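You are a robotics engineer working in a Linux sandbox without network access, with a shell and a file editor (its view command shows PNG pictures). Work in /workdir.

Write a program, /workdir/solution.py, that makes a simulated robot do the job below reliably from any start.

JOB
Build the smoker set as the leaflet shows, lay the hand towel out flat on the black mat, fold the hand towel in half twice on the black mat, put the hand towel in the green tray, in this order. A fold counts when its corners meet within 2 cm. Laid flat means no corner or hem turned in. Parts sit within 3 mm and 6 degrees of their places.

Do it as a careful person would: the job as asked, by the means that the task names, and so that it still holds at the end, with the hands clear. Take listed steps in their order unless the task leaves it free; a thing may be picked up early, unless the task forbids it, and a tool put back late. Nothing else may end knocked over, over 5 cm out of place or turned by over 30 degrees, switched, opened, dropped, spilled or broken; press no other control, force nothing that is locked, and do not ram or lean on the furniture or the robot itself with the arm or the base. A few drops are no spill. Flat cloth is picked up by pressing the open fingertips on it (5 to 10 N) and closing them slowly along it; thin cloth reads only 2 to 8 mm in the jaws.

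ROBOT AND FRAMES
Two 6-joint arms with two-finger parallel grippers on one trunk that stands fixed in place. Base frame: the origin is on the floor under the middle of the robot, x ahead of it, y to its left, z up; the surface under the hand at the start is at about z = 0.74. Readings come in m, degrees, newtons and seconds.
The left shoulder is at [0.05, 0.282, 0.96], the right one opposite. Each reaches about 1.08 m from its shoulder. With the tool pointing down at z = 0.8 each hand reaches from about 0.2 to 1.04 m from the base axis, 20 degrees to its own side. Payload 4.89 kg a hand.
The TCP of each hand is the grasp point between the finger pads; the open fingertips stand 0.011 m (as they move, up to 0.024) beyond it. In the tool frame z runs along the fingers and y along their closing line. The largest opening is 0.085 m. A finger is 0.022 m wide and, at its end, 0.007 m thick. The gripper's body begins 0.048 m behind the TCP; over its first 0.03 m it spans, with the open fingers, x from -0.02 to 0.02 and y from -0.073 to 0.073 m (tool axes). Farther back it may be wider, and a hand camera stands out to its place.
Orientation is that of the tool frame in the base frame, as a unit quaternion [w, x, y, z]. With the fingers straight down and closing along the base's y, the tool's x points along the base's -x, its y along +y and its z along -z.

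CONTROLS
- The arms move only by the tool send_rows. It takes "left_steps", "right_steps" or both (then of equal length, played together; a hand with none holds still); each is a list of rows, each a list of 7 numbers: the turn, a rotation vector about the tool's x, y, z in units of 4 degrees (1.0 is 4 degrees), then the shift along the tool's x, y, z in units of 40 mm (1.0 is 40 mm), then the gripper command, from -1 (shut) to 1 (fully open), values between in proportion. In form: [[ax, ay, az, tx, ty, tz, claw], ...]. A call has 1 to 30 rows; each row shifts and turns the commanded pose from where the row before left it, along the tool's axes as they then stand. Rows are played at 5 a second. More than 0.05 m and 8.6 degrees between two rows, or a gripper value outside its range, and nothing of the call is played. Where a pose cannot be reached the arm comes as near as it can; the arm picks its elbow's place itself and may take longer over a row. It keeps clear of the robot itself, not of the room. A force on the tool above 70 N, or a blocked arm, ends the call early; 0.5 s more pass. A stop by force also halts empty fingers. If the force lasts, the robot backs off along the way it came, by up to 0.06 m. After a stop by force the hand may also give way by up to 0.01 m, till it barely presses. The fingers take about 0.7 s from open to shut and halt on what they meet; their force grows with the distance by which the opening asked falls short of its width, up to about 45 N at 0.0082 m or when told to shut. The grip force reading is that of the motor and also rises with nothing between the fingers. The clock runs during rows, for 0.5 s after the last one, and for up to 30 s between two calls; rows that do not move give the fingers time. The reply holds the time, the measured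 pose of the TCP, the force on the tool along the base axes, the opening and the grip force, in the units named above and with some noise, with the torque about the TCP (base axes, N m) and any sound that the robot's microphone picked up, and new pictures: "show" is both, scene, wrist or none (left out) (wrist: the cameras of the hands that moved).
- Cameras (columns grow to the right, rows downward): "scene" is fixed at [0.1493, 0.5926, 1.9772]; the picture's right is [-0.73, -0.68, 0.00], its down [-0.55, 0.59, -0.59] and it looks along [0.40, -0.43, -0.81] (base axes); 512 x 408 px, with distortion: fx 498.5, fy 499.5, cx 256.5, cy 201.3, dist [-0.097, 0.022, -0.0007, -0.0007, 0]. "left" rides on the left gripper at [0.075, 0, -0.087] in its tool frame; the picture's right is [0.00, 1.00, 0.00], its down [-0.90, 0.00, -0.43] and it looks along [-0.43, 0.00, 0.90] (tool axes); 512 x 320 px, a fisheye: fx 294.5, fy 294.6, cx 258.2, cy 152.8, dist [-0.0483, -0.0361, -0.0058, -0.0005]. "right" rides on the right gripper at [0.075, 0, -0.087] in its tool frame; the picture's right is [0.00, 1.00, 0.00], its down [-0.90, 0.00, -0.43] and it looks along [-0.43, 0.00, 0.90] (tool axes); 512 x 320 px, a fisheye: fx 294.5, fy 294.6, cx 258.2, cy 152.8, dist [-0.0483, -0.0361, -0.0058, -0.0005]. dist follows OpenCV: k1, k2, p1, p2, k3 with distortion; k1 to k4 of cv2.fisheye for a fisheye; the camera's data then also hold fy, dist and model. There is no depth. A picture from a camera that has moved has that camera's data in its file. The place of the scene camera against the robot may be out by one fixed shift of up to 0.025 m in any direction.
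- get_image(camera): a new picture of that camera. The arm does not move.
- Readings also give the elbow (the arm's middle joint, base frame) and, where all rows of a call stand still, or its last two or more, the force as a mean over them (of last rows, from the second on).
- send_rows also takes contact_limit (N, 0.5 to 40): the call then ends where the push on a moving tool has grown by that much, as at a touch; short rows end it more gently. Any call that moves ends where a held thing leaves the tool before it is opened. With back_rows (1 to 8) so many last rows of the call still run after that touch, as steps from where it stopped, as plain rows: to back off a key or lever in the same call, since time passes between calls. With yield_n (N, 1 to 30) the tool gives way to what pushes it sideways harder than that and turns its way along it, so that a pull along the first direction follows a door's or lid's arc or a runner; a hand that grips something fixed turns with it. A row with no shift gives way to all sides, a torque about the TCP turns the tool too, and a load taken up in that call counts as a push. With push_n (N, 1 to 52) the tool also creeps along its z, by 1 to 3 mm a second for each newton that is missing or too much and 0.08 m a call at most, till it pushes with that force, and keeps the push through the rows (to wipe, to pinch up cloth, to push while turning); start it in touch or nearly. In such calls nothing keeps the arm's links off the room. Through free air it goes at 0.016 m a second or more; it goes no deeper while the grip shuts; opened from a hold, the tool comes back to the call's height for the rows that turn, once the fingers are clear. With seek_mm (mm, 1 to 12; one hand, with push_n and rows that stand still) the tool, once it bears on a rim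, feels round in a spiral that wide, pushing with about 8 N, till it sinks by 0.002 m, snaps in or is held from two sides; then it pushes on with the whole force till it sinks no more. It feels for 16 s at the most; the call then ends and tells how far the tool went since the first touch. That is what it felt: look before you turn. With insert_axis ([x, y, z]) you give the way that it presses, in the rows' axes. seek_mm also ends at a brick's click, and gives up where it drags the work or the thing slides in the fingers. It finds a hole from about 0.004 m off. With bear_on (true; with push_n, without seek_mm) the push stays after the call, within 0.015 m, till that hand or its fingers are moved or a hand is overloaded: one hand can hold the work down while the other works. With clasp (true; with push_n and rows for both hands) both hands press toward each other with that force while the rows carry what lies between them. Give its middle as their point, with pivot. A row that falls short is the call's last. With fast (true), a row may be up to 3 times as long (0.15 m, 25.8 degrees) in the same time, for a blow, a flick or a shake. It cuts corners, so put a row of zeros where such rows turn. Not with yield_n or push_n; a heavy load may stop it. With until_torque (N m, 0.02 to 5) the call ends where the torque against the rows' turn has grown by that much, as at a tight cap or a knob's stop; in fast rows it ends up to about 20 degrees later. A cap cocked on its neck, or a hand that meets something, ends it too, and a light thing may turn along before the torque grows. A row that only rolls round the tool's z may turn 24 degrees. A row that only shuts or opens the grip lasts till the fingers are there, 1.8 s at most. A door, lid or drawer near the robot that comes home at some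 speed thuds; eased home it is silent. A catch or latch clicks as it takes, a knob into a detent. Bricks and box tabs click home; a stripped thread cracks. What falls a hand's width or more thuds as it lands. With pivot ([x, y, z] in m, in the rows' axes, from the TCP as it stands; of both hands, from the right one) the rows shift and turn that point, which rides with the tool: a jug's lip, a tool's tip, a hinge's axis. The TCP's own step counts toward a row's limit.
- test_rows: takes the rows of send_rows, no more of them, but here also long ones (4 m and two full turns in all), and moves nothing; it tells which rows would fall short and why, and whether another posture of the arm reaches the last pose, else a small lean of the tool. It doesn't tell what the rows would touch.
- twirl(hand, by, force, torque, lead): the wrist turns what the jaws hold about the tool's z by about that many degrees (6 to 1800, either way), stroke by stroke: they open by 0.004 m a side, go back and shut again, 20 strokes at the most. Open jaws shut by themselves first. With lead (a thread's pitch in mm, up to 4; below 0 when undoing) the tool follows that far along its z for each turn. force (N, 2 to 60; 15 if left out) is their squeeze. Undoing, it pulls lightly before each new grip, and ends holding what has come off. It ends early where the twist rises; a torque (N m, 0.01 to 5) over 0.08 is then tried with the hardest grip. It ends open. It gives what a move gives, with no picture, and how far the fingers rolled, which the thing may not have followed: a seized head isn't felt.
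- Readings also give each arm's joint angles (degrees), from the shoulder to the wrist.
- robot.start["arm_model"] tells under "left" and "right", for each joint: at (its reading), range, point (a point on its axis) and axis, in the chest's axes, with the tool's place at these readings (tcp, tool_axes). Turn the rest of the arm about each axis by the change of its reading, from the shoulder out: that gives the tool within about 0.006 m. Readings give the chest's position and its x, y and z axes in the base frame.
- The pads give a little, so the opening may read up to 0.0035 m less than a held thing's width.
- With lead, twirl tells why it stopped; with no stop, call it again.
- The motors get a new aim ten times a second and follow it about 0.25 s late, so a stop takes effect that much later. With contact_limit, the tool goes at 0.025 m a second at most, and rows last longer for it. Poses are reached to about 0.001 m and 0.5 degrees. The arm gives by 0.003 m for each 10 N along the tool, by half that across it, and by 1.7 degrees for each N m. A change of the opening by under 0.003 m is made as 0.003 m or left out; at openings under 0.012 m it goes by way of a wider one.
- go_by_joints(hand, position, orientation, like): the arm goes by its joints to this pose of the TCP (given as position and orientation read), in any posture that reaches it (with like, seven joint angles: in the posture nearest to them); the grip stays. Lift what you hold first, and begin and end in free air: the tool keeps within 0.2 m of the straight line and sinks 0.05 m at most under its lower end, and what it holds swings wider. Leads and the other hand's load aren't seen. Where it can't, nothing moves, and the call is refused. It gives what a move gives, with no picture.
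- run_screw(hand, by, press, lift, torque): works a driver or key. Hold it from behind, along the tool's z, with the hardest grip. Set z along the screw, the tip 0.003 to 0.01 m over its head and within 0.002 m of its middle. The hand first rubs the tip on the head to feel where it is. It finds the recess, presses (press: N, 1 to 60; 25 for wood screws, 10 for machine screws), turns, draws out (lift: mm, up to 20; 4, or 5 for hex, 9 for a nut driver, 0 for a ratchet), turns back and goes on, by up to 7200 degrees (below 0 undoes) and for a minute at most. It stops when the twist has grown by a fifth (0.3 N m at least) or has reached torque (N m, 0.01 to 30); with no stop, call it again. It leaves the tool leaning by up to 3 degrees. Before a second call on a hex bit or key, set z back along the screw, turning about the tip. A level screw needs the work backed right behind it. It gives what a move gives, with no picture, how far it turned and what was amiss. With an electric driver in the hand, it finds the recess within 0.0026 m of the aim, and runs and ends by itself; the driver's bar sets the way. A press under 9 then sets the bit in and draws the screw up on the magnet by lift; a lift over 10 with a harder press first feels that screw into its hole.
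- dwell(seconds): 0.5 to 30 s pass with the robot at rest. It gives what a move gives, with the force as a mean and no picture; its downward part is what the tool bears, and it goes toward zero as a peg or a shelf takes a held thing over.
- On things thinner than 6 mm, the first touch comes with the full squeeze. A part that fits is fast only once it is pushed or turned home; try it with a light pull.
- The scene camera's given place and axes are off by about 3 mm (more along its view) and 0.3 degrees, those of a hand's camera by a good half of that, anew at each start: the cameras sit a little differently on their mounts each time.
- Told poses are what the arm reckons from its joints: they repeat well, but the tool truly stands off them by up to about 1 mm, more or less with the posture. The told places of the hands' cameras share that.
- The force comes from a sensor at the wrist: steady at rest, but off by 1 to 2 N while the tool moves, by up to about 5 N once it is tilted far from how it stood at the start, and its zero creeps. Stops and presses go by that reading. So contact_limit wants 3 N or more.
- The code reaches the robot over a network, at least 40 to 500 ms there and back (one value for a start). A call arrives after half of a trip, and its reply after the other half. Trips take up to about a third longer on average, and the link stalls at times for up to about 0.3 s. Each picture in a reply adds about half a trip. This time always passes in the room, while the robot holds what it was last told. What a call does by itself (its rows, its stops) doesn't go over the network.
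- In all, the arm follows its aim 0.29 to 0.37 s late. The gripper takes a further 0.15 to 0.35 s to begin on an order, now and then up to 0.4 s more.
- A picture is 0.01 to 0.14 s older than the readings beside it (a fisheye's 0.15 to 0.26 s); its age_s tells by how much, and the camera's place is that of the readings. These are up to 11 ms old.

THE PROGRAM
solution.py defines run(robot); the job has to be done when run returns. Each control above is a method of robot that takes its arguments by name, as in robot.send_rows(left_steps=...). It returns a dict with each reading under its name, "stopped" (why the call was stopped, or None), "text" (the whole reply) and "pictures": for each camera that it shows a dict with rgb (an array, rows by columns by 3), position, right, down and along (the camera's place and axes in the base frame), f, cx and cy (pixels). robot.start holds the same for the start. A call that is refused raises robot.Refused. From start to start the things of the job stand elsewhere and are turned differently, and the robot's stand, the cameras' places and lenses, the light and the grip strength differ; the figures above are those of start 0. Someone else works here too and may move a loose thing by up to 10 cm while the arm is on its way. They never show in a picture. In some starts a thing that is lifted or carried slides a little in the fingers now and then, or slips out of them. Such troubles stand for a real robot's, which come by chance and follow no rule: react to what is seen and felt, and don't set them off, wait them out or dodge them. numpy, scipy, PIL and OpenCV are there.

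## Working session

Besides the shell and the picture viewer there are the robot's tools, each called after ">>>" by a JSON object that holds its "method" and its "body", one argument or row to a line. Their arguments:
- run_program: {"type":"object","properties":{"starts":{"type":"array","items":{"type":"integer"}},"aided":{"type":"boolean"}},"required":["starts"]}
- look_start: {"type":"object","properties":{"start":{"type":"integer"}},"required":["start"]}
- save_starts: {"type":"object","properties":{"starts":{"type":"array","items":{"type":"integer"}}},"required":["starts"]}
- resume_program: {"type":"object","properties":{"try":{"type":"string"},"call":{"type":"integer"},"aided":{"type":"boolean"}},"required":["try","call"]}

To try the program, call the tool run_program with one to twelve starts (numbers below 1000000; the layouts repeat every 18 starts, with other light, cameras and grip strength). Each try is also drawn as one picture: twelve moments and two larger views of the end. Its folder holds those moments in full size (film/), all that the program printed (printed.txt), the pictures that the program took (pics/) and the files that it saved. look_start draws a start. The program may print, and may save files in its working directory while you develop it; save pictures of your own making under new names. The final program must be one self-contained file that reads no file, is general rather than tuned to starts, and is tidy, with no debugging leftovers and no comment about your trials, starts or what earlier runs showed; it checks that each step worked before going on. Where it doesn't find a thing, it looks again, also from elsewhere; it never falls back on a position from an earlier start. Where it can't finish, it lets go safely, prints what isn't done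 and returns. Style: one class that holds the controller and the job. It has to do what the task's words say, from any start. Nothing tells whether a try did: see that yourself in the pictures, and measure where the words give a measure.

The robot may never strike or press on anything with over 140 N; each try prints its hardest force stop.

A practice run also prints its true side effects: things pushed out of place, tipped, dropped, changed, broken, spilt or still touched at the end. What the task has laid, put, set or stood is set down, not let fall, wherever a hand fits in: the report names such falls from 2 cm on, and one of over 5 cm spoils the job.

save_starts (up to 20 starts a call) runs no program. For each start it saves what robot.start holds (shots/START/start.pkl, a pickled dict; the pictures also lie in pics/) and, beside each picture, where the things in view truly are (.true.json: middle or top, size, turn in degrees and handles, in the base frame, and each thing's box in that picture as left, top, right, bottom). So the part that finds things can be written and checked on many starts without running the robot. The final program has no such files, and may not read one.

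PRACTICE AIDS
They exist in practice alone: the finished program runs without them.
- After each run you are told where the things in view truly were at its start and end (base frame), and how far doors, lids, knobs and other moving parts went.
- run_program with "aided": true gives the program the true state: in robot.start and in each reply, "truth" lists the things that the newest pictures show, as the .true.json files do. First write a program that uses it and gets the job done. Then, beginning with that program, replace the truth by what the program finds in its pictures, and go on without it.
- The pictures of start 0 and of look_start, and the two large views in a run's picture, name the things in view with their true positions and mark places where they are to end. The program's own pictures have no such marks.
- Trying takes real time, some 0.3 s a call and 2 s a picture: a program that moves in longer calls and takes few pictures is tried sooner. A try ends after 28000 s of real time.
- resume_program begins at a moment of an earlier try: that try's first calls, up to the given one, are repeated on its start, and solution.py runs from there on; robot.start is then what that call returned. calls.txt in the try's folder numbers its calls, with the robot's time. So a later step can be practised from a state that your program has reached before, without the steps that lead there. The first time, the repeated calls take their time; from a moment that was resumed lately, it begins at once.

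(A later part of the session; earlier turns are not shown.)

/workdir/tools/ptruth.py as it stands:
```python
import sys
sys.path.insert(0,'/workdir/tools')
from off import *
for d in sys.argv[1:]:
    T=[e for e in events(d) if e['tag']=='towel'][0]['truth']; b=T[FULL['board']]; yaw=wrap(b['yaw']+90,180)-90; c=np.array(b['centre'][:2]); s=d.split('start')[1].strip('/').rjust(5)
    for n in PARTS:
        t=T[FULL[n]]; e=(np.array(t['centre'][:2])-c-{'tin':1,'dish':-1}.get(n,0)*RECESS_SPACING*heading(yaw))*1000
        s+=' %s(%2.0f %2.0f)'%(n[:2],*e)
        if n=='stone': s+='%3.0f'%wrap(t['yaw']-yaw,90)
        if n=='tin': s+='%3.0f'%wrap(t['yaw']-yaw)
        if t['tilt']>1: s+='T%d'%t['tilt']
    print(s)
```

```bash
cd /workdir; cat src/30_parts.py
```

```text
    # ------------------------------------------------------------------ finding the board and the parts

    def ground(self, name, place):
        """The height of a loose thing's middle: on the board, on the table, on the mat, or half on each."""
        if name in PARTS and "board" in self.places and self.beside(place, "board") < 0:
            return self.top_of("board")[2]
        inside = -(np.abs(self.in_mat_frame(place)) - MAT / 2).max()
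        reach = BOARD[0] / 2 if name == "board" else 0.7 * PARTS[name]["radius"]
        if inside < -reach:
            return self.table
        return self.table + MAT_THICKNESS * min(1.0, reach / max(reach - inside, 1e-6))

    def top_of(self, name):
        return self.places[name][:3] + height_of(name) * UP

    def seat_of(self, name):
        """Where a part's foot belongs, as (x, y, z, yaw); the tin goes to the robot's right, the dish to its left."""
        board = self.places["board"]
        along = {"tin": 1, "dish": -1}.get(name, 0) * RECESS_SPACING
        yaw = wrap(board[3] + 90, 180) - 90
        under = board if PARTS[name]["on"] == "board" else self.seat_of(PARTS[name]["on"])
        return np.array([*(board[:2] + along * heading(yaw)), under[2] + PARTS[name]["seat"], yaw])

    def follow_board(self):
        """Takes the parts that are in their seats to be there, wherever the board now is."""
        for name in self.seated:
            self.places[name] = self.seat_of(name)

    def least_score(self, name):
        """The edge score that shows a thing to be there; the board's recesses show less once they are filled."""
        return 0.19 if name == "board" and self.seated else 0.3

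    def find_things(self, pictures, names):
        """Searches the table for the board or loose parts, the most distinct first, and notes those it finds."""
        grid = plan_grid(self.on_mat(0.06, -0.33), (0.3, 0.47), 0.0015)
        fields = functools.lru_cache(None)(lambda z: self.edge_field(pictures, grid, self.table + z))
        for name in [*names, *(self.seated if "board" in names else ())]:
            self.places.pop(name, None)
        for base, name in itertools.product((0, BOARD_TOP), SEARCH_ORDER):
            if name not in names or name in self.places or (base and "board" not in self.places):
                continue
            edges, period = edges_of(name), {"board": 180, "stone": 90}.get(name, 0)
            yaws = np.arange(0, period, 3.0 if name == "board" else 10.0) if period else [0.0]
            poses = [pose + [0, 0, base, 0]
                     for pose in self.likely_poses(lambda z: fields(round(z + base, 4)), grid, edges, yaws, 16)]
            fits = [self.fit_outline(pictures, edges, pose, (0.001, 0.001, 0, 1.5 * bool(period)), 3, 2) for pose in poses
                    if self.on_table(pose) and abs(self.ground(name, pose) - pose[2]) < 0.005
                    and self.clearance(pose[None, :3], ["board"] if base else []) > 0.008]
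            pose, score = max(fits, key=lambda fit: fit[1], default=(None, 0))
            if score > self.least_score(name) + 0.03:
                self.places[name] = np.array([*pose[:2], self.ground(name, pose), pose[3]])
                if name == "board":
                    self.follow_board()

    def search(self, names):
        """Looks over the parts' side of the table again for things that aren't where they were."""
        for near, far in ((-0.09, 0.11), (-0.02, 0.18)):
            spots = ((near, -0.27), (near, -0.5), (far, -0.5), (far, -0.27), (far - 0.1, -0.06))
            pictures = [self.look({"right": self.view_pose("right", at(self.on_mat(*spot), self.table), 0.36)})[0]
                        for spot in spots]
            self.find_things(pictures, names)
            if all(name in self.places for name in names):
                return

    def close_look(self, target, yaw=0.0, distance=0.17, slant=16.5):
        """The right hand's picture of a point, from as near and from as near that yaw as there is room."""
        options = itertools.product((0, 0.03, 0.06, 0.1, 0.15, 0.2), (0, 30, -30, 60, -60, 90, -90))
        for farther, swing in sorted(options, key=lambda option: option[0] + abs(option[1]) / 600):
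            pose = self.view_pose("right", target, distance + farther, yaw + swing, slant)
            if self.reaches("right", *pose) and self.hand_clearance(*pose) > 0.015:
                break
        return self.look({"right": pose}, 0.125)[0]

    def visible_edges(self, name, pictures):
        """The edge samples of a thing that no part hides from any of the cameras."""
        edges, place = edges_of(name), self.places[name]
        points = place[:3] + edges[:, 0] @ turn(UP, place[3]).T
        hidden = np.zeros(len(edges), bool)
        for picture, other in itertools.product(pictures, PARTS.keys() & self.places.keys() - {name}):
            if (name, other) != ("stone", "glass"):
                rays = points + (picture["position"] - points) * np.linspace(0.01, 0.8, 40)[:, None, None]
                level = (rays[..., 2] > self.places[other][2]) & (rays[..., 2] < self.top_of(other)[2])
                hidden |= (level & (self.beside(rays, other) < 0) & (points[:, 2] < self.top_of(other)[2] - 0.003)).any(0)
        return edges[~hidden] if hidden.mean() < 0.8 else edges

    def measure(self, name, pictures, span=5):
        """Fits a thing closely round the place it is thought to have. True, and the place noted, if it is there."""
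        steps = np.array((0.0012, 0.0012, 0, {"board": 0.6, "stone": 3}.get(name, 0)))
        fits = []
        for picture in pictures:
            edges = self.visible_edges(name, [picture])
            place = self.fit_outline([picture], edges, self.places[name], steps, 1, span)[0]
            fits.append(self.fit_outline([picture], edges, place, steps / 2, 3, 2))
        places = np.array([place for place, score in fits if score > self.least_score(name)])
        if not len(places) or np.ptp(places[:, :2], axis=0).max() > 0.006:
            return False
        self.places[name] = places.mean(0)
        return True

    def look_round(self, name, yaw):
        """Pictures of a part from opposite sides, so that errors in the camera's place cancel."""
        first = self.close_look(self.top_of(name), wrap(yaw, 180) - 180 * np.sign(wrap(yaw, 180) + 1e-6))
        return [first, self.close_look(self.top_of(name), wrap(self.yaw_of(first["tool"][1]) + 180))]

    def calibrate(self):
        """Looks at the board with the wrist turned three ways and corrects the right camera's place on its hand."""
        frames, fits = [], []
        for yaw in (-60, 20, 100):
            picture = self.close_look(self.top_of("board"), yaw, 0.2)
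            if not self.measure("board", [picture], 6):
                return False
            frames.append(picture["tool"][1])
            fits.append(self.fit_outline([picture], self.visible_edges("board", [picture]), self.places["board"],
                                         (5e-4, 5e-4, 1e-3, 0.2), 4, 2)[0])
        height = self.places["board"][2]
        system = np.concatenate([np.c_[np.eye(3)[:, :2], -frame] for frame in frames] + [0.05 * np.eye(5)[2:]])
        values = np.concatenate([fit[:3] - height * UP for fit in fits] + [np.zeros(3)])
        solution = np.linalg.lstsq(system, values, rcond=None)[0]
        if np.abs(system @ solution - values).max() > 0.002:
            return False
        self.mount["right"] += solution[2:]
        self.places["board"] = np.array([*solution[:2], height, np.median([fit[3] for fit in fits])])
        self.follow_board()
        return True

    def locate_board(self):
        """Makes sure of the board's place, searching for it if need be."""
        for _ in range(4):
            if "board" in self.places and self.calibrate():
                return
            self.search(["board", *(name for name in PARTS if name not in self.seated)])
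        raise RuntimeError("the slate board was not found")

    def read_tin(self):
        """Looks at the tin's side from all round and notes its turn; its plain red side is its back."""
        place = self.places["tin"]
        radial = heading(np.arange(360.0)).T
        side = at(np.broadcast_to(place[:2] + 0.0207 * radial, (5, 360, 2)), place[2] + np.linspace(0.018, 0.026, 5)[:, None])
        redness, weight = np.zeros((2, 360))
        for yaw in (-120, 0, 120):
            picture = self.close_look(place[:3] + 0.022 * UP, yaw, 0.2, 42)
            pixels, sight = project(picture, side), picture["position"] - side
            rays = side + sight * np.linspace(0.1, 0.8, 15)[:, None, None, None]
            free = np.all([(self.beside(rays, name) > 0) | (rays[..., 2] > self.top_of(name)[2]) for name in self.seated], (0, 1))
            facing = np.clip((unit(sight)[..., :2] * radial).sum(-1) - 0.1, 0, 1) ** 2
            facing *= free & (sample(picture["clear"], pixels) > 0.99)
            colour = np.log(sample(picture["colour"], pixels) + 4)
            redness += (facing * np.clip((colour[..., 0] - colour[..., 1] - 0.62) / 0.3, -1, 1)).sum(0)
            weight += facing.sum(0)
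        plain = ndimage.uniform_filter1d(redness / (weight + 0.02), TIN_PLAIN_SIDE, mode="wrap")
        place[3] = wrap(ndimage.gaussian_filter1d(plain, 3, mode="wrap").argmax() - 90.0)

    # ------------------------------------------------------------------ building the smoker set

    @staticmethod
    def grip_position(name, place, frame):
        """Where the TCP is when the fingers hold a part that stands at a place."""
        part = PARTS[name]
        tips = place[:3] + (part["tips"] + 0.011 * abs(frame[2, 0])) * UP
        return tips - tip_length(part["width"]) * frame[:, 2]

    def grips_round(self, name, place, lean, gap, skip):
        """For every ten degrees round a part at a place, the tool's axes and the room that they leave."""
        frames = [downward(yaw, lean, yaw) for yaw in place[3] + np.arange(0, 360, 10)]
        rooms = np.full(len(frames), -1.0)
        for index, frame in enumerate(frames):
            position = self.grip_position(name, place, frame)
            if self.reaches("right", position, frame) and self.reaches("right", position + 0.02 * UP, frame):
                room = min(self.hand_clearance(position + rise * UP, frame, gap, skip) for rise in (0, 0.025, 0.05))
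                rooms[index] = min(room, 0.02) - abs(self.posture("right", position, frame)[1]) / 100000
        return frames, rooms

    def plan_grip(self, name):
        """The tool's axes for taking a part and for setting it down: with room, turning it right, leaning least."""
        width, seat = PARTS[name]["width"], self.seat_of(name)
        tower = [] if name in ("tin", "dish") else self.seated
        under = [name, "board", *tower] if self.beside(self.places[name], "board") < 0 else [name]
        tens = np.arange(0, 360, 10)
        unturned = np.abs(wrap(tens[:, None] - tens, PARTS[name].get("period", 10)))
        plans = []
        for lean in (0, 6, -6, 12, -12, 18, 24, 30):
            takes, take_rooms = self.grips_round(name, self.places[name], lean, min(width + 0.018, OPEN), under)
            leaves, leave_rooms = self.grips_round(name, seat, lean, width + 0.012, [name, "board", *tower])
            if name == "stone":
                take_rooms[tens % 90 > 0] = -1
            room = np.minimum.outer(take_rooms, leave_rooms)
            worth = np.where(room > 0.003, 0.5, 0) + room + 0.1 * np.add.outer(take_rooms, leave_rooms) - unturned / 1000
            pair = np.unravel_index(worth.argmax(), worth.shape)
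            plans.append((worth[pair], room[pair], takes[pair[0]], leaves[pair[1]]))
            if room[pair] > 0.003 and unturned[pair] == 0:
                break
        _, room, *frames = max(plans, key=lambda plan: plan[0])
        if room < -0.004:
            raise RuntimeError(f"there is no room to handle the {name}")
        return frames

    def take(self, name, frame):
        """Grips a part. Returns its foot and axes in the tool frame, or None."""
        part, place = PARTS[name], self.places[name]
        position, gap = self.grip_position(name, place, frame), min(part["width"] + 0.018, OPEN)
        above = position + (part["height"] - part["tips"] + 0.008) * UP
        if not self.travel({"right": (*self.within_reach("right", above, frame), gap)}, above[2] - self.table + 0.01, rests=2):
            return None
        there = self.measure(name, [self.snap("right")], 3) and np.linalg.norm(self.places[name][:2] - place[:2]) < 0.003
        self.places[name] = place
        if not there:
            return None
        if self.move({"right": (position, frame)}, step=0.005, contact_limit=5):
            self.move({"right": (position, frame, 0.0), "rows": 4}, {"rows": 4})
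        if not self.holds(name):
            self.move({"right": (None, None, gap), "rows": 3}, {"rows": 4}, {"right": (above + 0.02 * UP,)}, step=0.015)
            return None
        position, frame = self.pose("right")
        del self.places[name]
        return frame.T @ (place[:3] - position) * [1, 0, 1], frame.T @ turn(UP, self.yaw_of(frame))

    def holds(self, name):
        return self.gap["right"] == 0 and abs(self.opening("right") - PARTS[name]["width"]) < 0.0045

    @staticmethod
    def holding(grip, point, yaw):
        """The right hand's pose with the foot of what it holds at a point."""
        foot, upright = grip
        frame = turn(UP, yaw) @ upright.T
        return point[:3] - frame @ foot, frame

    def carry(self, name, grip, place, yaw):
        """Takes a held part to above a place, as low over all things as it may be if it slides in the fingers."""
        part, (foot, upright) = PARTS[name], grip
        headroom = max(0.012, part["height"] - part["tips"] + 0.004)
        rings = [circle_edges(part["radius"] * size, 0.008 - headroom, count=12)[:, 0] for size in (0.4, 1)]
        self.load = foot + np.concatenate(rings) @ upright.T
        start, held = self.pose("right")
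        goal, frame = self.holding(grip, at(place, self.table + headroom), yaw)
        start = (at(start, goal[2]), held, 0.0)
        way = [start] + self.waypoints([{"right": (goal, frame)}], 0.015, {"right": start})["right"]
        rises = [next((rise for rise in np.arange(0, 0.25, 0.004)
                       if self.hand_clearance(position + rise * UP, frame, part["width"]) > 0.0079), 0.25)
                 for position, frame, _ in way]
        self.load = self.load[:0]
        levels = ndimage.maximum_filter1d(rises, 5)
        levels[0] = max(levels[0], self.pose("right")[0][2] + 0.012 - goal[2])
        legs = [{"right": self.within_reach("right", position + level * UP, frame)} for (position, frame, _), level in zip(way, levels)]
        return (self.move({**legs[0], "step": 0.008}, {"rows": 1}, *legs[1:], {"rows": 2}, step=0.02)
                and self.holds(name))

    def slide_of(self, name, grip):
        """How far the camera shows a held part to have slid down between the fingers."""
        picture = self.snap("right")
        (position, frame), (foot, upright) = picture["tool"], grip
        slides = np.arange(-0.002, PARTS[name]["height"] - PARTS[name]["tips"], 0.0005)
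        feet = position + (foot - slides[:, None] * upright[:, 2]) @ frame.T
        places = feet[:, None] + np.linspace(-0.002, 0.002, 9)[:, None] * frame[:, 0]
        scores = self.edge_score([picture], edges_of(name), places, frame @ upright).max(1)
        self.note("SLIDE", name, slides[scores.argmax()] * 1000, scores.max(), scores[slides < 0.002].max())
        return slides[scores.argmax()] if scores.max() > max(0.3, scores[slides < 0.002].max() + 0.12) else 0.0

    def lower(self, name, grip, place, yaw, rim):
        """Lowers a held part past a rim of some height until it stands at a place. True if it got down there."""
        for aside in [(0, 0)] + [0.0013 * heading(angle) for angle in range(0, 360, 90)]:
            high, low = ({"right": self.holding(grip, place[:3] + at(aside, rise), yaw)} for rise in (rim + 0.004, -0.005))
            if self.move(high, {"rows": 1}, step=0.005, contact_limit=4):
                self.move(low, step=0.002, contact_limit=4)
            if not self.holds(name):
                return False
            position, frame = self.pose("right")
            short = (position + frame @ grip[0])[2] - place[2]
            self.note("DEPTH", name, aside, short * 1000, rim * 1000, self.state["right_wrist_force"], self.state["right_wrist_torque"])
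            if short < 0.003 or short - self.slide_of(name, grip) < 0.003:
                return True
            self.move({"right": (position + 0.004 * UP,)})
        return False

    def lower_stone(self, grip, place, yaw):
        """Lowers the stone as deep into the glass as the fingers fit. True if it got there."""
        position, frame = self.holding(grip, place[:3] + STONE_DROP * UP, yaw)
        self.move({"right": (position + 0.05 * UP, frame)}, {"rows": 1}, {"right": (position, frame)}, step=0.004, contact_limit=4)
        return self.pose("right")[0][2] < position[2] + 0.004

    def release(self, name, deep=False):
        """Opens the fingers a little and draws them up off a part; deep in the glass they narrow again first."""
        part = PARTS[name]
        gap, (position, frame) = part["width"] + (0.0045 if deep else 0.013), self.pose("right")
        for rise in np.arange(0, 0.01, 0.002):
            self.move({"right": (position + rise * UP,)}, {"right": (None, None, gap)}, {"rows": 5})
            if self.opening("right") < gap - 0.002:
                self.move({"rows": 4, "right": ()})
            if deep:
                self.move({"right": (None, None, 0.019)}, {"rows": 5})
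            if not deep or self.opening("right") < 0.022:
                break
        rise = 0.045 if deep else part["height"] - part["tips"] + 0.012
        self.move({"right": self.within_reach("right", position + rise * UP, frame)}, step=0.008)

    def set_in(self, name, grip, origin, yaw):
        """Sets a held part in its seat or, failing that, back where it came from. True if it went to its seat."""
        origin_yaw, seat = self.yaw_of(self.pose("right")[1]), self.seat_of(name)
        rim = self.top_of("basket" if name == "lid" else PARTS[name]["on"])[2] - seat[2]
        arrived = self.carry(name, grip, seat, yaw)
        board = self.places["board"]
        if arrived and self.measure("board", [self.snap("right")], 3):
            moved = self.places["board"] - board
            if np.linalg.norm(moved[:2]) < 0.0025 and abs(moved[3]) < 1.5:
                self.places["board"] = board
                if self.lower_stone(grip, seat, yaw) if name == "stone" else self.lower(name, grip, seat, yaw, rim):
                    self.places[name] = seat
                    self.release(name, name == "stone")
                    return True
        if self.holds(name) and self.carry(name, grip, origin, origin_yaw):
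            self.lower(name, grip, origin, origin_yaw, 0.0)
        if self.holds(name):
            self.places[name] = origin
        self.release(name)
        return False

    def sits_right(self, name, tolerance):
        """Looks at a part in its seat from two sides. True if it is there and in the middle of its seat."""
        pictures = self.look_round("glass" if name == "stone" else name, self.places["board"][3])
        if name in ("coaster", "tin", "dish"):
            self.measure("board", pictures, 2)
        if not self.measure(name, pictures, 6):
            del self.places[name]
            return False
        error = self.places[name] - self.seat_of(name)
        self.note("SITS", name, error[:3] * 1000, wrap(error[3], PARTS[name].get("period", 1)))
        return name == "stone" or np.linalg.norm(error[:2]) < tolerance

    def note(self, *_):
        pass

    def place_part(self, name):
        """Finds a part, takes it and sets it in its place, until it is seen to sit there."""
        loose = [other for other in PARTS if other not in self.seated]
        fresh = True
        for attempt in range(7):
            if name not in self.places:
                self.search(loose)
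                fresh = True
            if name not in self.places:
                break
            if fresh:
                if not self.measure(name, self.look_round(name, self.yaw_of(self.plan_grip(name)[0]))):
                    del self.places[name]
                    continue
                if name == "tin" and self.places[name][2] != self.seat_of(name)[2]:
                    self.read_tin()
            origin = self.places[name]
            take, leave = self.plan_grip(name)
            grip = self.take(name, take)
            fresh = grip is None or not self.set_in(name, grip, origin, self.yaw_of(leave))
            if fresh and grip is not None:
                self.locate_board()
                if name not in self.places:
                    self.places[name] = self.seat_of(name)
                    fresh = False
            if not fresh and self.sits_right(name, 0.0022 + 0.0002 * attempt):
                self.seated.append(name)
                return
        raise RuntimeError(f"the {name} could not be set in its place")

    def clear_mat(self):
        """Pushes the finished set off the mat, if it lies on it, with the fingertips against the board's end."""
        for _ in range(3):
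            board = self.places["board"]
            away = heading(self.mat_yaw - 90 + wrap(board[3] - self.mat_yaw + 90, 180))
            outline = board[:2] + rectangle_edges(BOARD, 0, part=1)[:, 0, :2] @ axes(board[3])
            if not within(outline, self.mat, self.mat_yaw, MAT, -0.004).any():
                return
            distance = next(shift for shift in np.arange(0, 0.5, 0.002)
                            if not within(outline + shift * away, self.mat, self.mat_yaw, MAT, 0.004).any())
            frame, gap = downward(bearing(away)), 0.05
            start = at(board[:2] - away * (BOARD[0] / 2 + 0.021), self.table + 0.006 + tip_length(gap))
            self.travel({"right": (start + 0.04 * UP, frame, gap)}, 0.2)
            if self.move({"right": (start,)}, step=0.005, contact_limit=5):
                self.move({"right": (start + at(away, 0) * (distance + 0.01),)}, step=0.004, contact_limit=20)
            end = self.pose("right")[0]
            self.move({"right": (end - at(away, 0) * 0.012,)}, {"right": (end + at(-0.012 * away, 0.04),)}, step=0.012)
            board[:2] += away * max(0, (end - start)[:2] @ away - 0.01)
            board[2] = self.ground("board", board)
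            self.follow_board()
            self.locate_board()
        raise RuntimeError("the board could not be moved off the mat")

    def build_smoker(self):
        self.rest("left")
        self.locate_board()
        for name in PARTS:
            self.place_part(name)
        self.clear_mat()
```

```bash
cd /workdir; python3 tools/ptruth.py runs/011_start*; ls runs/011_start19 | grep -v pkl; grep -n -i "force\|block" runs/011_start19/log.txt | cut -c1-260 | head -20
```

```text
   18 co( 0  0) gl( 0  0) st( 1  0)  0 to( 0  0) ba(-1  0) li( 0  1) ti( 0 -0)  0 di(-1  0)
   19 co( 0  0) gl( 0  0) st(-1  1)  2 to(-1  0) ba( 0  0) li( 0  0) ti(-1  0)  0 di( 0  1)
   22 co( 1  1) gl( 1  2) st( 0  2)  0 to( 1  3) ba( 0  4) li( 0  4) ti( 1  1)  0 di( 1  2)
   23 co(-1  1) gl( 0  0) st( 1 -1) -1 to( 0  0) ba( 0  1) li( 0  0) ti( 0  1) -3 di(-1 -1)
   25 co( 0  0) gl( 0 -1) st( 0 -1)  1 to( 0 -1) ba( 0 -1) li(-1  0) ti(-0  0)  1 di(-1 -0)
   26 co( 1  1) gl( 0  2) st( 0  1)  0 to( 1  3) ba( 0  3) li( 0  3) ti(-0  1) -4 di( 0 -1)
   27 co( 0  0) gl( 0 -1) st( 1 -1)  2 to(-1 -1) ba( 0 -1) li( 1 -1) ti(-0 -1) -2 di( 1 -1)
   30 co(-1  0) gl(-1  0) st( 0  0)  0 to( 0  0) ba( 0  0) li( 0 -1) ti(-1  0)  0 di( 1 -0)
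   31 co( 0  0) gl(-1  0) st( 0  0)  0 to(-1  0) ba( 0  0) li( 1  1) ti(-1  1)  2 di(-1 -1)
   32 co( 0  0) gl( 0  0) st( 0 -2) -1 to( 0  0) ba( 1  0) li( 1  0) ti(-0  0)  0 di( 0  1)
   34 co( 1  0) gl( 2  0) st( 2  1)  1 to( 1 -1) ba( 1 -1) li( 0 -1) ti( 0 -1)  0 di( 1 -0)
   35 co( 1  1) gl( 0  0) st(-2  3)-10 to( 0  1) ba( 1  1) li( 0  1) ti(-0  1)  2 di(-1 -1)
calls.txt
film
film.png
log.txt
pics
printed.txt
solution.py
43: #32 t 59.5 9 {'contact_limit': 4} r [0.7156, -0.2888, 0.7777] F[0.3, 0.1, 2.0] g0.0587 stopped in row 9 (right hand): the force on the tool changed by as much as was asked; the   rt5
70: #50 t 102.5 11 {'contact_limit': 4} r [0.7156, -0.2891, 0.826] F[-0.4, -0.4, 1.5] g0.0612 stopped in row 11 (right hand): the force on the tool changed by as much as was asked; the  rt5
122: #87 t 195.7 9 {'contact_limit': 4} r [0.7142, -0.2883, 0.8684] F[0.7, -1.2, 0.4] g0.0436 stopped in row 9 (right hand): the force on the tool changed by as much as was asked; the   rt5
149: #106 t 240.4 11 {'contact_limit': 4} r [0.7152, -0.2886, 0.888] F[-0.5, -0.2, 1.2] g0.0324 stopped in row 11 (right hand): the force on the tool changed by as much as was asked; the  rt6
177: #126 t 289.4 11 {'contact_limit': 4} r [0.7147, -0.2888, 0.8893] F[0.1, -0.6, 2.0] g0.0443 stopped in row 11 (right hand): the force on the tool changed by as much as was asked; the  rt6
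210: #150 t 347.4 9 {'contact_limit': 4} r [0.7139, -0.3702, 0.7985] F[-0.1, -0.4, 1.3] g0.0425 stopped in row 9 (right hand): the force on the tool changed by as much as was asked; the   rt5
239: #170 t 403.8 9 {'contact_limit': 4} r [0.7159, -0.2057, 0.7871] F[-0.3, -0.4, 1.4] g0.049 stopped in row 9 (right hand): the force on the tool changed by as much as was asked; the   rt4
279: #198 t 478.3 13 {'contact_limit': 3} l [0.6348, 0.1751, 1.0865] F[0.2, -1.4, -0.7] g0.005 r [0.6341, -0.0807, 1.086] F[0.3, 1.2, 0.1] g0.004 stopped in row 6 (left hand): the force on the tool changed by as much as was asked; the c  rt6
308:STEP nudge1 {'force': 2}
320:STEP nudge1 {'force': 4}
347:STEP nudge2 {'force': 4}
459: #341 t 793.0 11  l [0.5723, 0.0144, 0.9641] F[-4.8, 1.9, -5.8] g0.0511 r [0.5828, -0.0834, 0.993] F[5.4, -2.5, 5.2] g0.0853 stopped in row 4 (right hand): the force on the tool passed its limit at 81 N (the reading  rt1
464: #344 t 797.1 18  l [0.5296, -0.0004, 0.9403] F[0.3, 0.3, 0.2] g0.0472 r [0.6348, -0.0593, 0.9594] F[-1.2, -0.6, -0.1] g0.0497 stopped in row 14 (right hand): the arm was blocked; the commanded pose is now the measure  rt4
477: #354 t 817.3 2  l [0.6315, -0.0486, 0.779] F[1.6, 0.9, 2.5] g0.0029 r [0.5108, -0.0686, 0.7804] F[-0.9, -1.0, 1.4] g0.0068 stopped in row 2 (right hand): the arm was blocked (hand on the other arm); the commanded   rt7
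479: #355 t 818.2 30  l [0.633, -0.0463, 0.7794] F[1.9, 0.3, 2.1] g0.0029 r [0.512, -0.0695, 0.7811] F[-1.2, 0.7, 2.3] g0.0068 stopped in row 2 (right hand): the arm was blocked; the commanded pose is now the measured  rt6
481: #357 t 820.9 14  l [0.6373, -0.0431, 0.7953] F[0.6, 0.7, 0.3] g0.0173 r [0.5131, -0.0701, 0.797] F[-1.4, -0.9, -0.7] g0.0173 stopped in row 2 (right hand): the arm was blocked (hand on the other arm); the commanded   rt8
482: #358 t 822.4 30  l [0.662, -0.0135, 0.8994] F[0.6, -0.3, 0.3] g0.0353 r [0.5379, -0.087, 0.9083] F[-0.6, -1.1, -0.8] g0.0353 stopped in row 5 (right hand): the arm was blocked (hand on the other arm); the commanded   rt4
516: #384 t 880.3 30  l [0.5402, -0.0446, 0.7901] F[-0.2, -0.3, -0.3] g0.0068 r [0.4268, -0.0633, 0.7847] F[-0.8, -0.6, -0.3] g0.0065 stopped in row 3 (left hand): the arm was blocked (forearm on the other arm); the commande  rt5
519: #387 t 886.3 30  l [0.54, -0.044, 0.8818] F[0.0, -0.8, -0.9] g0.0349 r [0.4267, -0.0637, 0.8825] F[0.5, -0.2, -0.4] g0.0356 stopped in row 2 (left hand): the arm was blocked (arm near the other arm); the commanded   rt1
524: #390 t 887.7 22  l [0.54, -0.0443, 0.8977] F[0.0, 0.0, -0.5] g0.0806 r [0.426, -0.0638, 0.8984] F[-0.5, 0.1, -0.5] g0.0803 stopped in row 3 (left hand): the arm was blocked (arm near the other arm); the commanded   rt2
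```

```bash
cd /workdir; for s in 22 26; do echo == $s; grep -E "^(SITS|CAL|DEPTH)" runs/011_start$s/log.txt | cut -c1-150; grep -E "^MEASURE board" runs/011_start$s/log.txt | cut -c1-190 | sed -n '1,4p;$p'; done
```

```text
== 22
CAL True [-1.69, 0.28, -3.58] [0.7844, -0.0681, 0.7416, 90.45]
DEPTH coaster [0.0, 0.0] 0.44 7.0 [0.1, 0.7, 0.7] [-0.08, 0.03, 0.02]
SITS coaster [0.0, 0.08, 0.0] -0.04
DEPTH glass [0.0, 0.0] -0.25 12.0 [-0.5, -0.6, 0.3] [-0.01, -0.07, 0.02]
SITS glass [1.35, 0.52, 0.0] 0.0
SITS stone [0.15, 0.38, 0.0] 0.19
DEPTH top [0.0, 0.0] 0.25 8.0 [0.1, 0.3, 1.4] [-0.04, -0.02, 0.02]
SITS top [0.45, 0.38, 0.0] 0.0
DEPTH basket [0.0, 0.0] 0.04 12.0 [0.2, 0.3, 1.2] [-0.05, 0.0, 0.02]
SITS basket [0.38, 0.9, 0.0] 0.0
DEPTH lid [0.0, 0.0] 0.15 11.0 [-1.1, 0.4, 1.3] [-0.08, -0.14, 0.02]
SITS lid [-0.23, 0.38, 0.0] 0.0
DEPTH tin [0.0, 0.0] -0.85 7.0 [-0.2, 0.8, 0.7] [-0.1, -0.01, 0.03]
SITS tin [0.57, 0.74, 0.0] -0.34
DEPTH dish [0.0, 0.0] 1.14 7.0 [-0.1, 0.3, 0.3] [-0.03, -0.1, 0.01]
SITS dish [-1.95, -1.81, 0.0] -0.36
DEPTH dish [0.0, 0.0] -0.11 7.0 [-0.8, 0.8, 0.7] [-0.11, -0.13, 0.03]
SITS dish [0.81, 0.15, 0.0] -0.41
CAL True [-1.45, 0.94, -3.49] [0.7842, -0.1559, 0.74, 90.575]
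MEASURE board pic [12] True [0.7823, -0.0649, 0.7416, 90.6] moved [1.5, 3.9, 0.0] 0.43 TRUE ([0.785, -0.069], 0.74, -90.0, 1)
MEASURE board pic [13] True [0.7819, -0.0703, 0.7416, 90.075] moved [-0.5, -5.4, 0.0] 0.47 TRUE ([0.785, -0.069], 0.74, -90.0, 1)
MEASURE board pic [14] True [0.7847, -0.0712, 0.7416, 89.925] moved [2.9, -0.9, 0.0] 0.57 TRUE ([0.785, -0.069], 0.74, -90.0, 1)
MEASURE board pic [18] True [0.7848, -0.0678, 0.7416, 90.075] moved [0.4, 0.3, 0.0] 0.51 TRUE ([0.785, -0.069], 0.74, -90.0, 1)
MEASURE board pic [85] True [0.7853, -0.155, 0.74, 89.625] moved [0.6, 2.1, 0.0] 0.57 TRUE ([0.785, -0.158], 0.74, -90.0, 0)
== 26
CAL True [0.53, 1.97, -1.62] [0.7029, -0.1754, 0.7411, 96.1]
DEPTH coaster [0.0, 0.0] 0.38 7.0 [-0.5, -0.7, 1.5] [0.12, -0.04, 0.02]
SITS coaster [0.6, 0.68, 0.0] 0.15
DEPTH glass [0.0, 0.0] 0.28 12.0 [-0.1, -0.5, 0.9] [0.09, -0.05, 0.0]
SITS glass [-0.38, 0.52, 0.0] 0.0
SITS stone [-0.67, 0.22, 0.0] -0.75
DEPTH top [0.0, 0.0] -0.02 8.0 [-0.2, -0.6, 1.2] [0.1, -0.01, 0.01]
SITS top [-0.15, 1.12, 0.0] 0.0
DEPTH basket [0.0, 0.0] -0.42 12.0 [-0.1, -0.8, 0.3] [0.14, 0.0, 0.01]
SITS basket [-0.75, 0.83, 0.0] 0.0
DEPTH lid [0.0, 0.0] 0.18 11.0 [0.1, -1.1, 0.6] [0.13, 0.04, 0.03]
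SITS lid [-0.15, 0.6, 0.0] 0.0
DEPTH tin [0.0, 0.0] -0.71 7.0 [0.4, -0.8, 0.5] [0.14, -0.03, 0.02]
SITS tin [-1.27, 0.77, 0.0] 0.11
DEPTH dish [0.0, 0.0] 0.69 7.0 [-0.1, -0.8, -0.2] [0.09, -0.04, 0.0]
SITS dish [1.45, -1.15, 0.0] -0.34
CAL True [1.25, 2.71, -1.12] [0.7063, -0.2106, 0.74, 95.9]
MEASURE board pic [12] True [0.701, -0.1762, 0.7411, 96.075] moved [-2.7, 1.8, 0.0] 0.49 TRUE ([0.704, -0.176], 0.74, 96.0, 1)
MEASURE board pic [13] True [0.7038, -0.177, 0.7411, 96.075] moved [2.7, -0.8, 0.0] 0.53 TRUE ([0.704, -0.176], 0.74, 96.0, 1)
MEASURE board pic [14] True [0.7048, -0.1747, 0.7411, 96.075] moved [1.0, 2.3, 0.0] 0.56 TRUE ([0.704, -0.176], 0.74, 96.0, 1)
MEASURE board pic [18] True [0.7031, -0.1749, 0.7411, 96.025] moved [0.1, 0.5, 0.0] 0.49 TRUE ([0.704, -0.176], 0.74, 96.0, 1)
MEASURE board pic [68] True [0.7078, -0.2101, 0.74, 95.5] moved [1.3, 1.1, 0.0] 0.45 TRUE ([0.707, -0.211], 0.74, 96.0, 0)
```

```bash
cd /workdir; sed -n 440,490p runs/011_start19/log.txt | cut -c1-230
```

```text
PINCH ['left', 'right'] -> ['left', 'right'] [0.0025, 0.0076]
 #329 t 776.9 21  l [0.569, 0.0068, 0.833] F[-2.8, 11.1, -3.1] g0.0025 r [0.5836, -0.0897, 0.8315] F[4.6, -11.6, 2.0] g0.0072  {'right hand out of reach, approached as far as the arm can': 'row 7 (row 7: the arm would meet the oth
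 #330 t 778.0 2  l [0.569, 0.0064, 0.798] F[-3.0, 6.5, 0.0] g0.0025 r [0.5829, -0.0896, 0.7964] F[3.1, -6.6, 1.9] g0.0072   rt8
 #331 t 782.7 14  l [0.5697, 0.0059, 0.8573] F[-6.5, 9.0, 3.3] g0.0349 r [0.5832, -0.0899, 0.8561] F[6.3, -9.3, -3.9] g0.0353  {'left hand out of reach, approached as far as the arm can': 'row 13 (row 13: the arm would meet the ot
SHORT left [0.57, 0.007, 0.878] 0.021
SHORT right [0.583, -0.09, 0.876] 0.02
 #332 t 783.9 13  l [0.5698, 0.0052, 0.8626] F[-6.3, 7.1, 5.0] g0.0349 r [0.5825, -0.0896, 0.8869] F[6.9, -8.2, -5.5] g0.0356  {'left hand out of reach, approached as far as the arm can': 'row 1 (row 1: the arm would meet the othe
 #333 pic left
 #334 pic right
TOWEL pics [120, 121] area 0.28 False {'centre': [0.5699, -0.0534], 'yaw': -23.5856, 'size': [0.1611, 0.1365], 'misfit': 0.0221, 'corner_gap': 0.027} TRUE ([[0.557, 0.036, 0.745], [0.538, -0.008, 0.745], [0.508, 0.018, 0.745], [0.
 #335 t 785.8 12  l [0.5681, 0.0062, 0.8785] F[-12.9, 12.0, 2.9] g0.0853 r [0.585, -0.0904, 0.9197] F[12.0, -12.3, -3.3] g0.0824  {'left hand out of reach, approached as far as the arm can': 'row 1 (row 1: the arm would meet the o
 #336 pic left
 #337 pic right
TOWEL pics [122, 123] area 0.28 True {'centre': [0.569, -0.0557], 'yaw': -29.291, 'size': [0.1599, 0.1345], 'misfit': 0.019, 'corner_gap': 0.0208} TRUE ([[0.557, 0.036, 0.745], [0.538, -0.008, 0.745], [0.508, 0.018, 0.745], [0.551
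STEP lay {'lay_bite': (0.04, 0.007, 1.0), 'lay_lean': 35, 'lay_gap': 0.035, 'drag': True}
 #338 t 787.0 13  r [0.581, -0.0868, 0.9438] F[1.4, -2.4, 0.1] g0.085  {'right hand out of reach, approached as far as the arm can': 'row 1 (row 1: the arm would meet the other arm; short by 0.006 m and 0.0 degrees)'} rt1
 #339 t 788.0 13  l [0.5713, 0.0057, 0.8922] F[1.3, 4.1, -15.6] g0.0835  {'left hand out of reach, approached as far as the arm can': 'row 1 (row 1: the arm would meet the other arm; short by 0.01 m and 0.0 degrees)'} rt1
PINCH ['left'] -> [] [0.0835]
 #340 t 791.7 14  l [0.5727, 0.0084, 0.922] F[2.9, 4.1, -36.2] g0.0324  {'left hand out of reach, approached as far as the arm can': 'row 12 (row 12: the arm would meet the other arm; short by 0.009 m and 0.0 degrees)'} rt5
 #341 t 793.0 11  l [0.5723, 0.0144, 0.9641] F[-4.8, 1.9, -5.8] g0.0511 r [0.5828, -0.0834, 0.993] F[5.4, -2.5, 5.2] g0.0853 stopped in row 4 (right hand): the force on the tool passed its limit at 81 N (the reading  rt1
 #342 pic left
 #343 pic right
TOWEL pics [124, 125] area 0.28 True {'centre': [0.5678, -0.059], 'yaw': -27.949, 'size': [0.1633, 0.1345], 'misfit': 0.0188, 'corner_gap': 0.0232} TRUE ([[0.557, 0.036, 0.745], [0.538, -0.008, 0.745], [0.508, 0.018, 0.745], [0.55
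STEP lay {'lay_bite': (0.04, 0.007, 1.0), 'lay_lean': 35, 'lay_gap': 0.035, 'drag': True}
 #344 t 797.1 18  l [0.5296, -0.0004, 0.9403] F[0.3, 0.3, 0.2] g0.0472 r [0.6348, -0.0593, 0.9594] F[-1.2, -0.6, -0.1] g0.0497 stopped in row 14 (right hand): the arm was blocked; the commanded pose is now the measure  rt4
PINCH ['left', 'right'] -> [] [0.0472, 0.0497]
 #345 t 800.8 14  l [0.531, 0.0011, 1.018] F[0.0, -0.3, -0.5] g0.0349 r [0.6357, -0.061, 1.0429] F[-0.3, -0.3, -0.3] g0.0349  {'the right forearm leant on something, up to 19 N': '', 'hardest press of base, trunk or arm so far': '
 #346 t 804.2 13  l [0.6032, 0.1622, 1.074] F[-0.1, 0.1, -0.3] g0.0853 r [0.6041, -0.0773, 1.0744] F[-0.7, -0.4, -0.1] g0.0853  {'the left wrist leant on something, up to 11 N': '', 'hardest press of base, trunk or arm so far': '5
 #347 pic left
 #348 pic right
TOWEL pics [126, 127] area 0.28 True {'centre': [0.5668, -0.0562], 'yaw': -30.2076, 'size': [0.1598, 0.1366], 'misfit': 0.0186, 'corner_gap': 0.0213} TRUE ([[0.557, 0.036, 0.745], [0.538, -0.008, 0.745], [0.508, 0.018, 0.745], [0.
STEP lay {'lay_bite': (0.04, 0.007, 1.0), 'lay_lean': 35, 'lay_gap': 0.035, 'drag': True}
 #349 t 811.2 30  l [0.6492, -0.0445, 0.8431] F[0.1, 0.7, 0.2] g0.0461 r [0.4882, -0.0766, 0.8433] F[-0.4, -0.3, 0.5] g0.0472  {'hardest press of base, trunk or arm so far': '52 N', 'stops so far': '2, the hardest at 81 N'} rt6
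 #350 pic left
 #351 pic right
 #352 t 813.0 4  l [0.6511, -0.0444, 0.7744] F[0.2, -0.1, 7.1] g0.0464 r [0.4905, -0.0779, 0.7751] F[-0.4, 1.4, 7.9] g0.0475  {'hardest press of base, trunk or arm so far': '52 N', 'stops so far': '2, the hardest at 81 N'} rt4
 #353 t 816.3 13 {'push_n': 7} l [0.6307, -0.0496, 0.7768] F[3.1, -0.7, 6.2] g0.0032 r [0.5093, -0.0682, 0.7775] F[-4.4, -1.9, 6.6] g0.0068  {'the right wrist leant on something, up to 26 N': '', 'hardest press of base, trunk or a
 #354 t 817.3 2  l [0.6315, -0.0486, 0.779] F[1.6, 0.9, 2.5] g0.0029 r [0.5108, -0.0686, 0.7804] F[-0.9, -1.0, 1.4] g0.0068 stopped in row 2 (right hand): the arm was blocked (hand on the other arm); the commanded   rt7
PINCH ['left', 'right'] -> ['left', 'right'] [0.0029, 0.0068]
 #355 t 818.2 30  l [0.633, -0.0463, 0.7794] F[1.9, 0.3, 2.1] g0.0029 r [0.512, -0.0695, 0.7811] F[-1.2, 0.7, 2.3] g0.0068 stopped in row 2 (right hand): the arm was blocked; the commanded pose is now the measured  rt6
 #356 t 819.1 1  l [0.6324, -0.0474, 0.7958] F[0.8, -0.7, -0.7] g0.0029 r [0.5114, -0.0693, 0.7967] F[-0.3, -0.2, 0.2] g0.0068  {'the right wrist leant on something, up to 9 N': '', 'hardest press of base, trunk or arm so far': '5
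 #357 t 820.9 14  l [0.6373, -0.0431, 0.7953] F[0.6, 0.7, 0.3] g0.0173 r [0.5131, -0.0701, 0.797] F[-1.4, -0.9, -0.7] g0.0173 stopped in row 2 (right hand): the arm was blocked (hand on the other arm); the commanded   rt8
 #358 t 822.4 30  l [0.662, -0.0135, 0.8994] F[0.6, -0.3, 0.3] g0.0353 r [0.5379, -0.087, 0.9083] F[-0.6, -1.1, -0.8] g0.0353 stopped in row 5 (right hand): the arm was blocked (hand on the other arm); the commanded   rt4
 #359 pic left
 #360 pic right
TOWEL pics [130, 131] area 0.28 False {'centre': [0.571, -0.0592], 'yaw': -27.5474, 'size': [0.1574, 0.1381], 'misfit': 0.0209, 'corner_gap': 0.0174} TRUE ([[0.556, 0.036, 0.745], [0.539, -0.008, 0.745], [0.51, 0.014, 0.745], [0.5
 #361 t 830.0 30  l [0.5706, 0.0624, 1.0731] F[0.1, -0.5, -0.4] g0.0853 r [0.5673, -0.1802, 1.071] F[-0.5, 0.3, -0.3] g0.085  {'the left forearm leant on something, up to 58 N': '', 'hardest press of base, trunk or arm so far': '2
 #362 t 831.3 3  l [0.5707, 0.0624, 1.0731] F[0.1, -0.7, -0.2] g0.0853 r [0.5673, -0.1802, 1.0709] F[-0.4, 0.2, -0.1] g0.085  {'hardest press of base, trunk or arm so far': '289 N', 'stops so far': '6, the hardest at 81 N'} rt1
 #363 pic left
 #364 pic right
TOWEL pics [132, 133] area 0.28 True {'centre': [0.5702, -0.0541], 'yaw': -28.8819, 'size': [0.1567, 0.1394], 'misfit': 0.0174, 'corner_gap': 0.0199} TRUE ([[0.556, 0.036, 0.745], [0.539, -0.008, 0.745], [0.51, 0.014, 0.745], [0.5
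```

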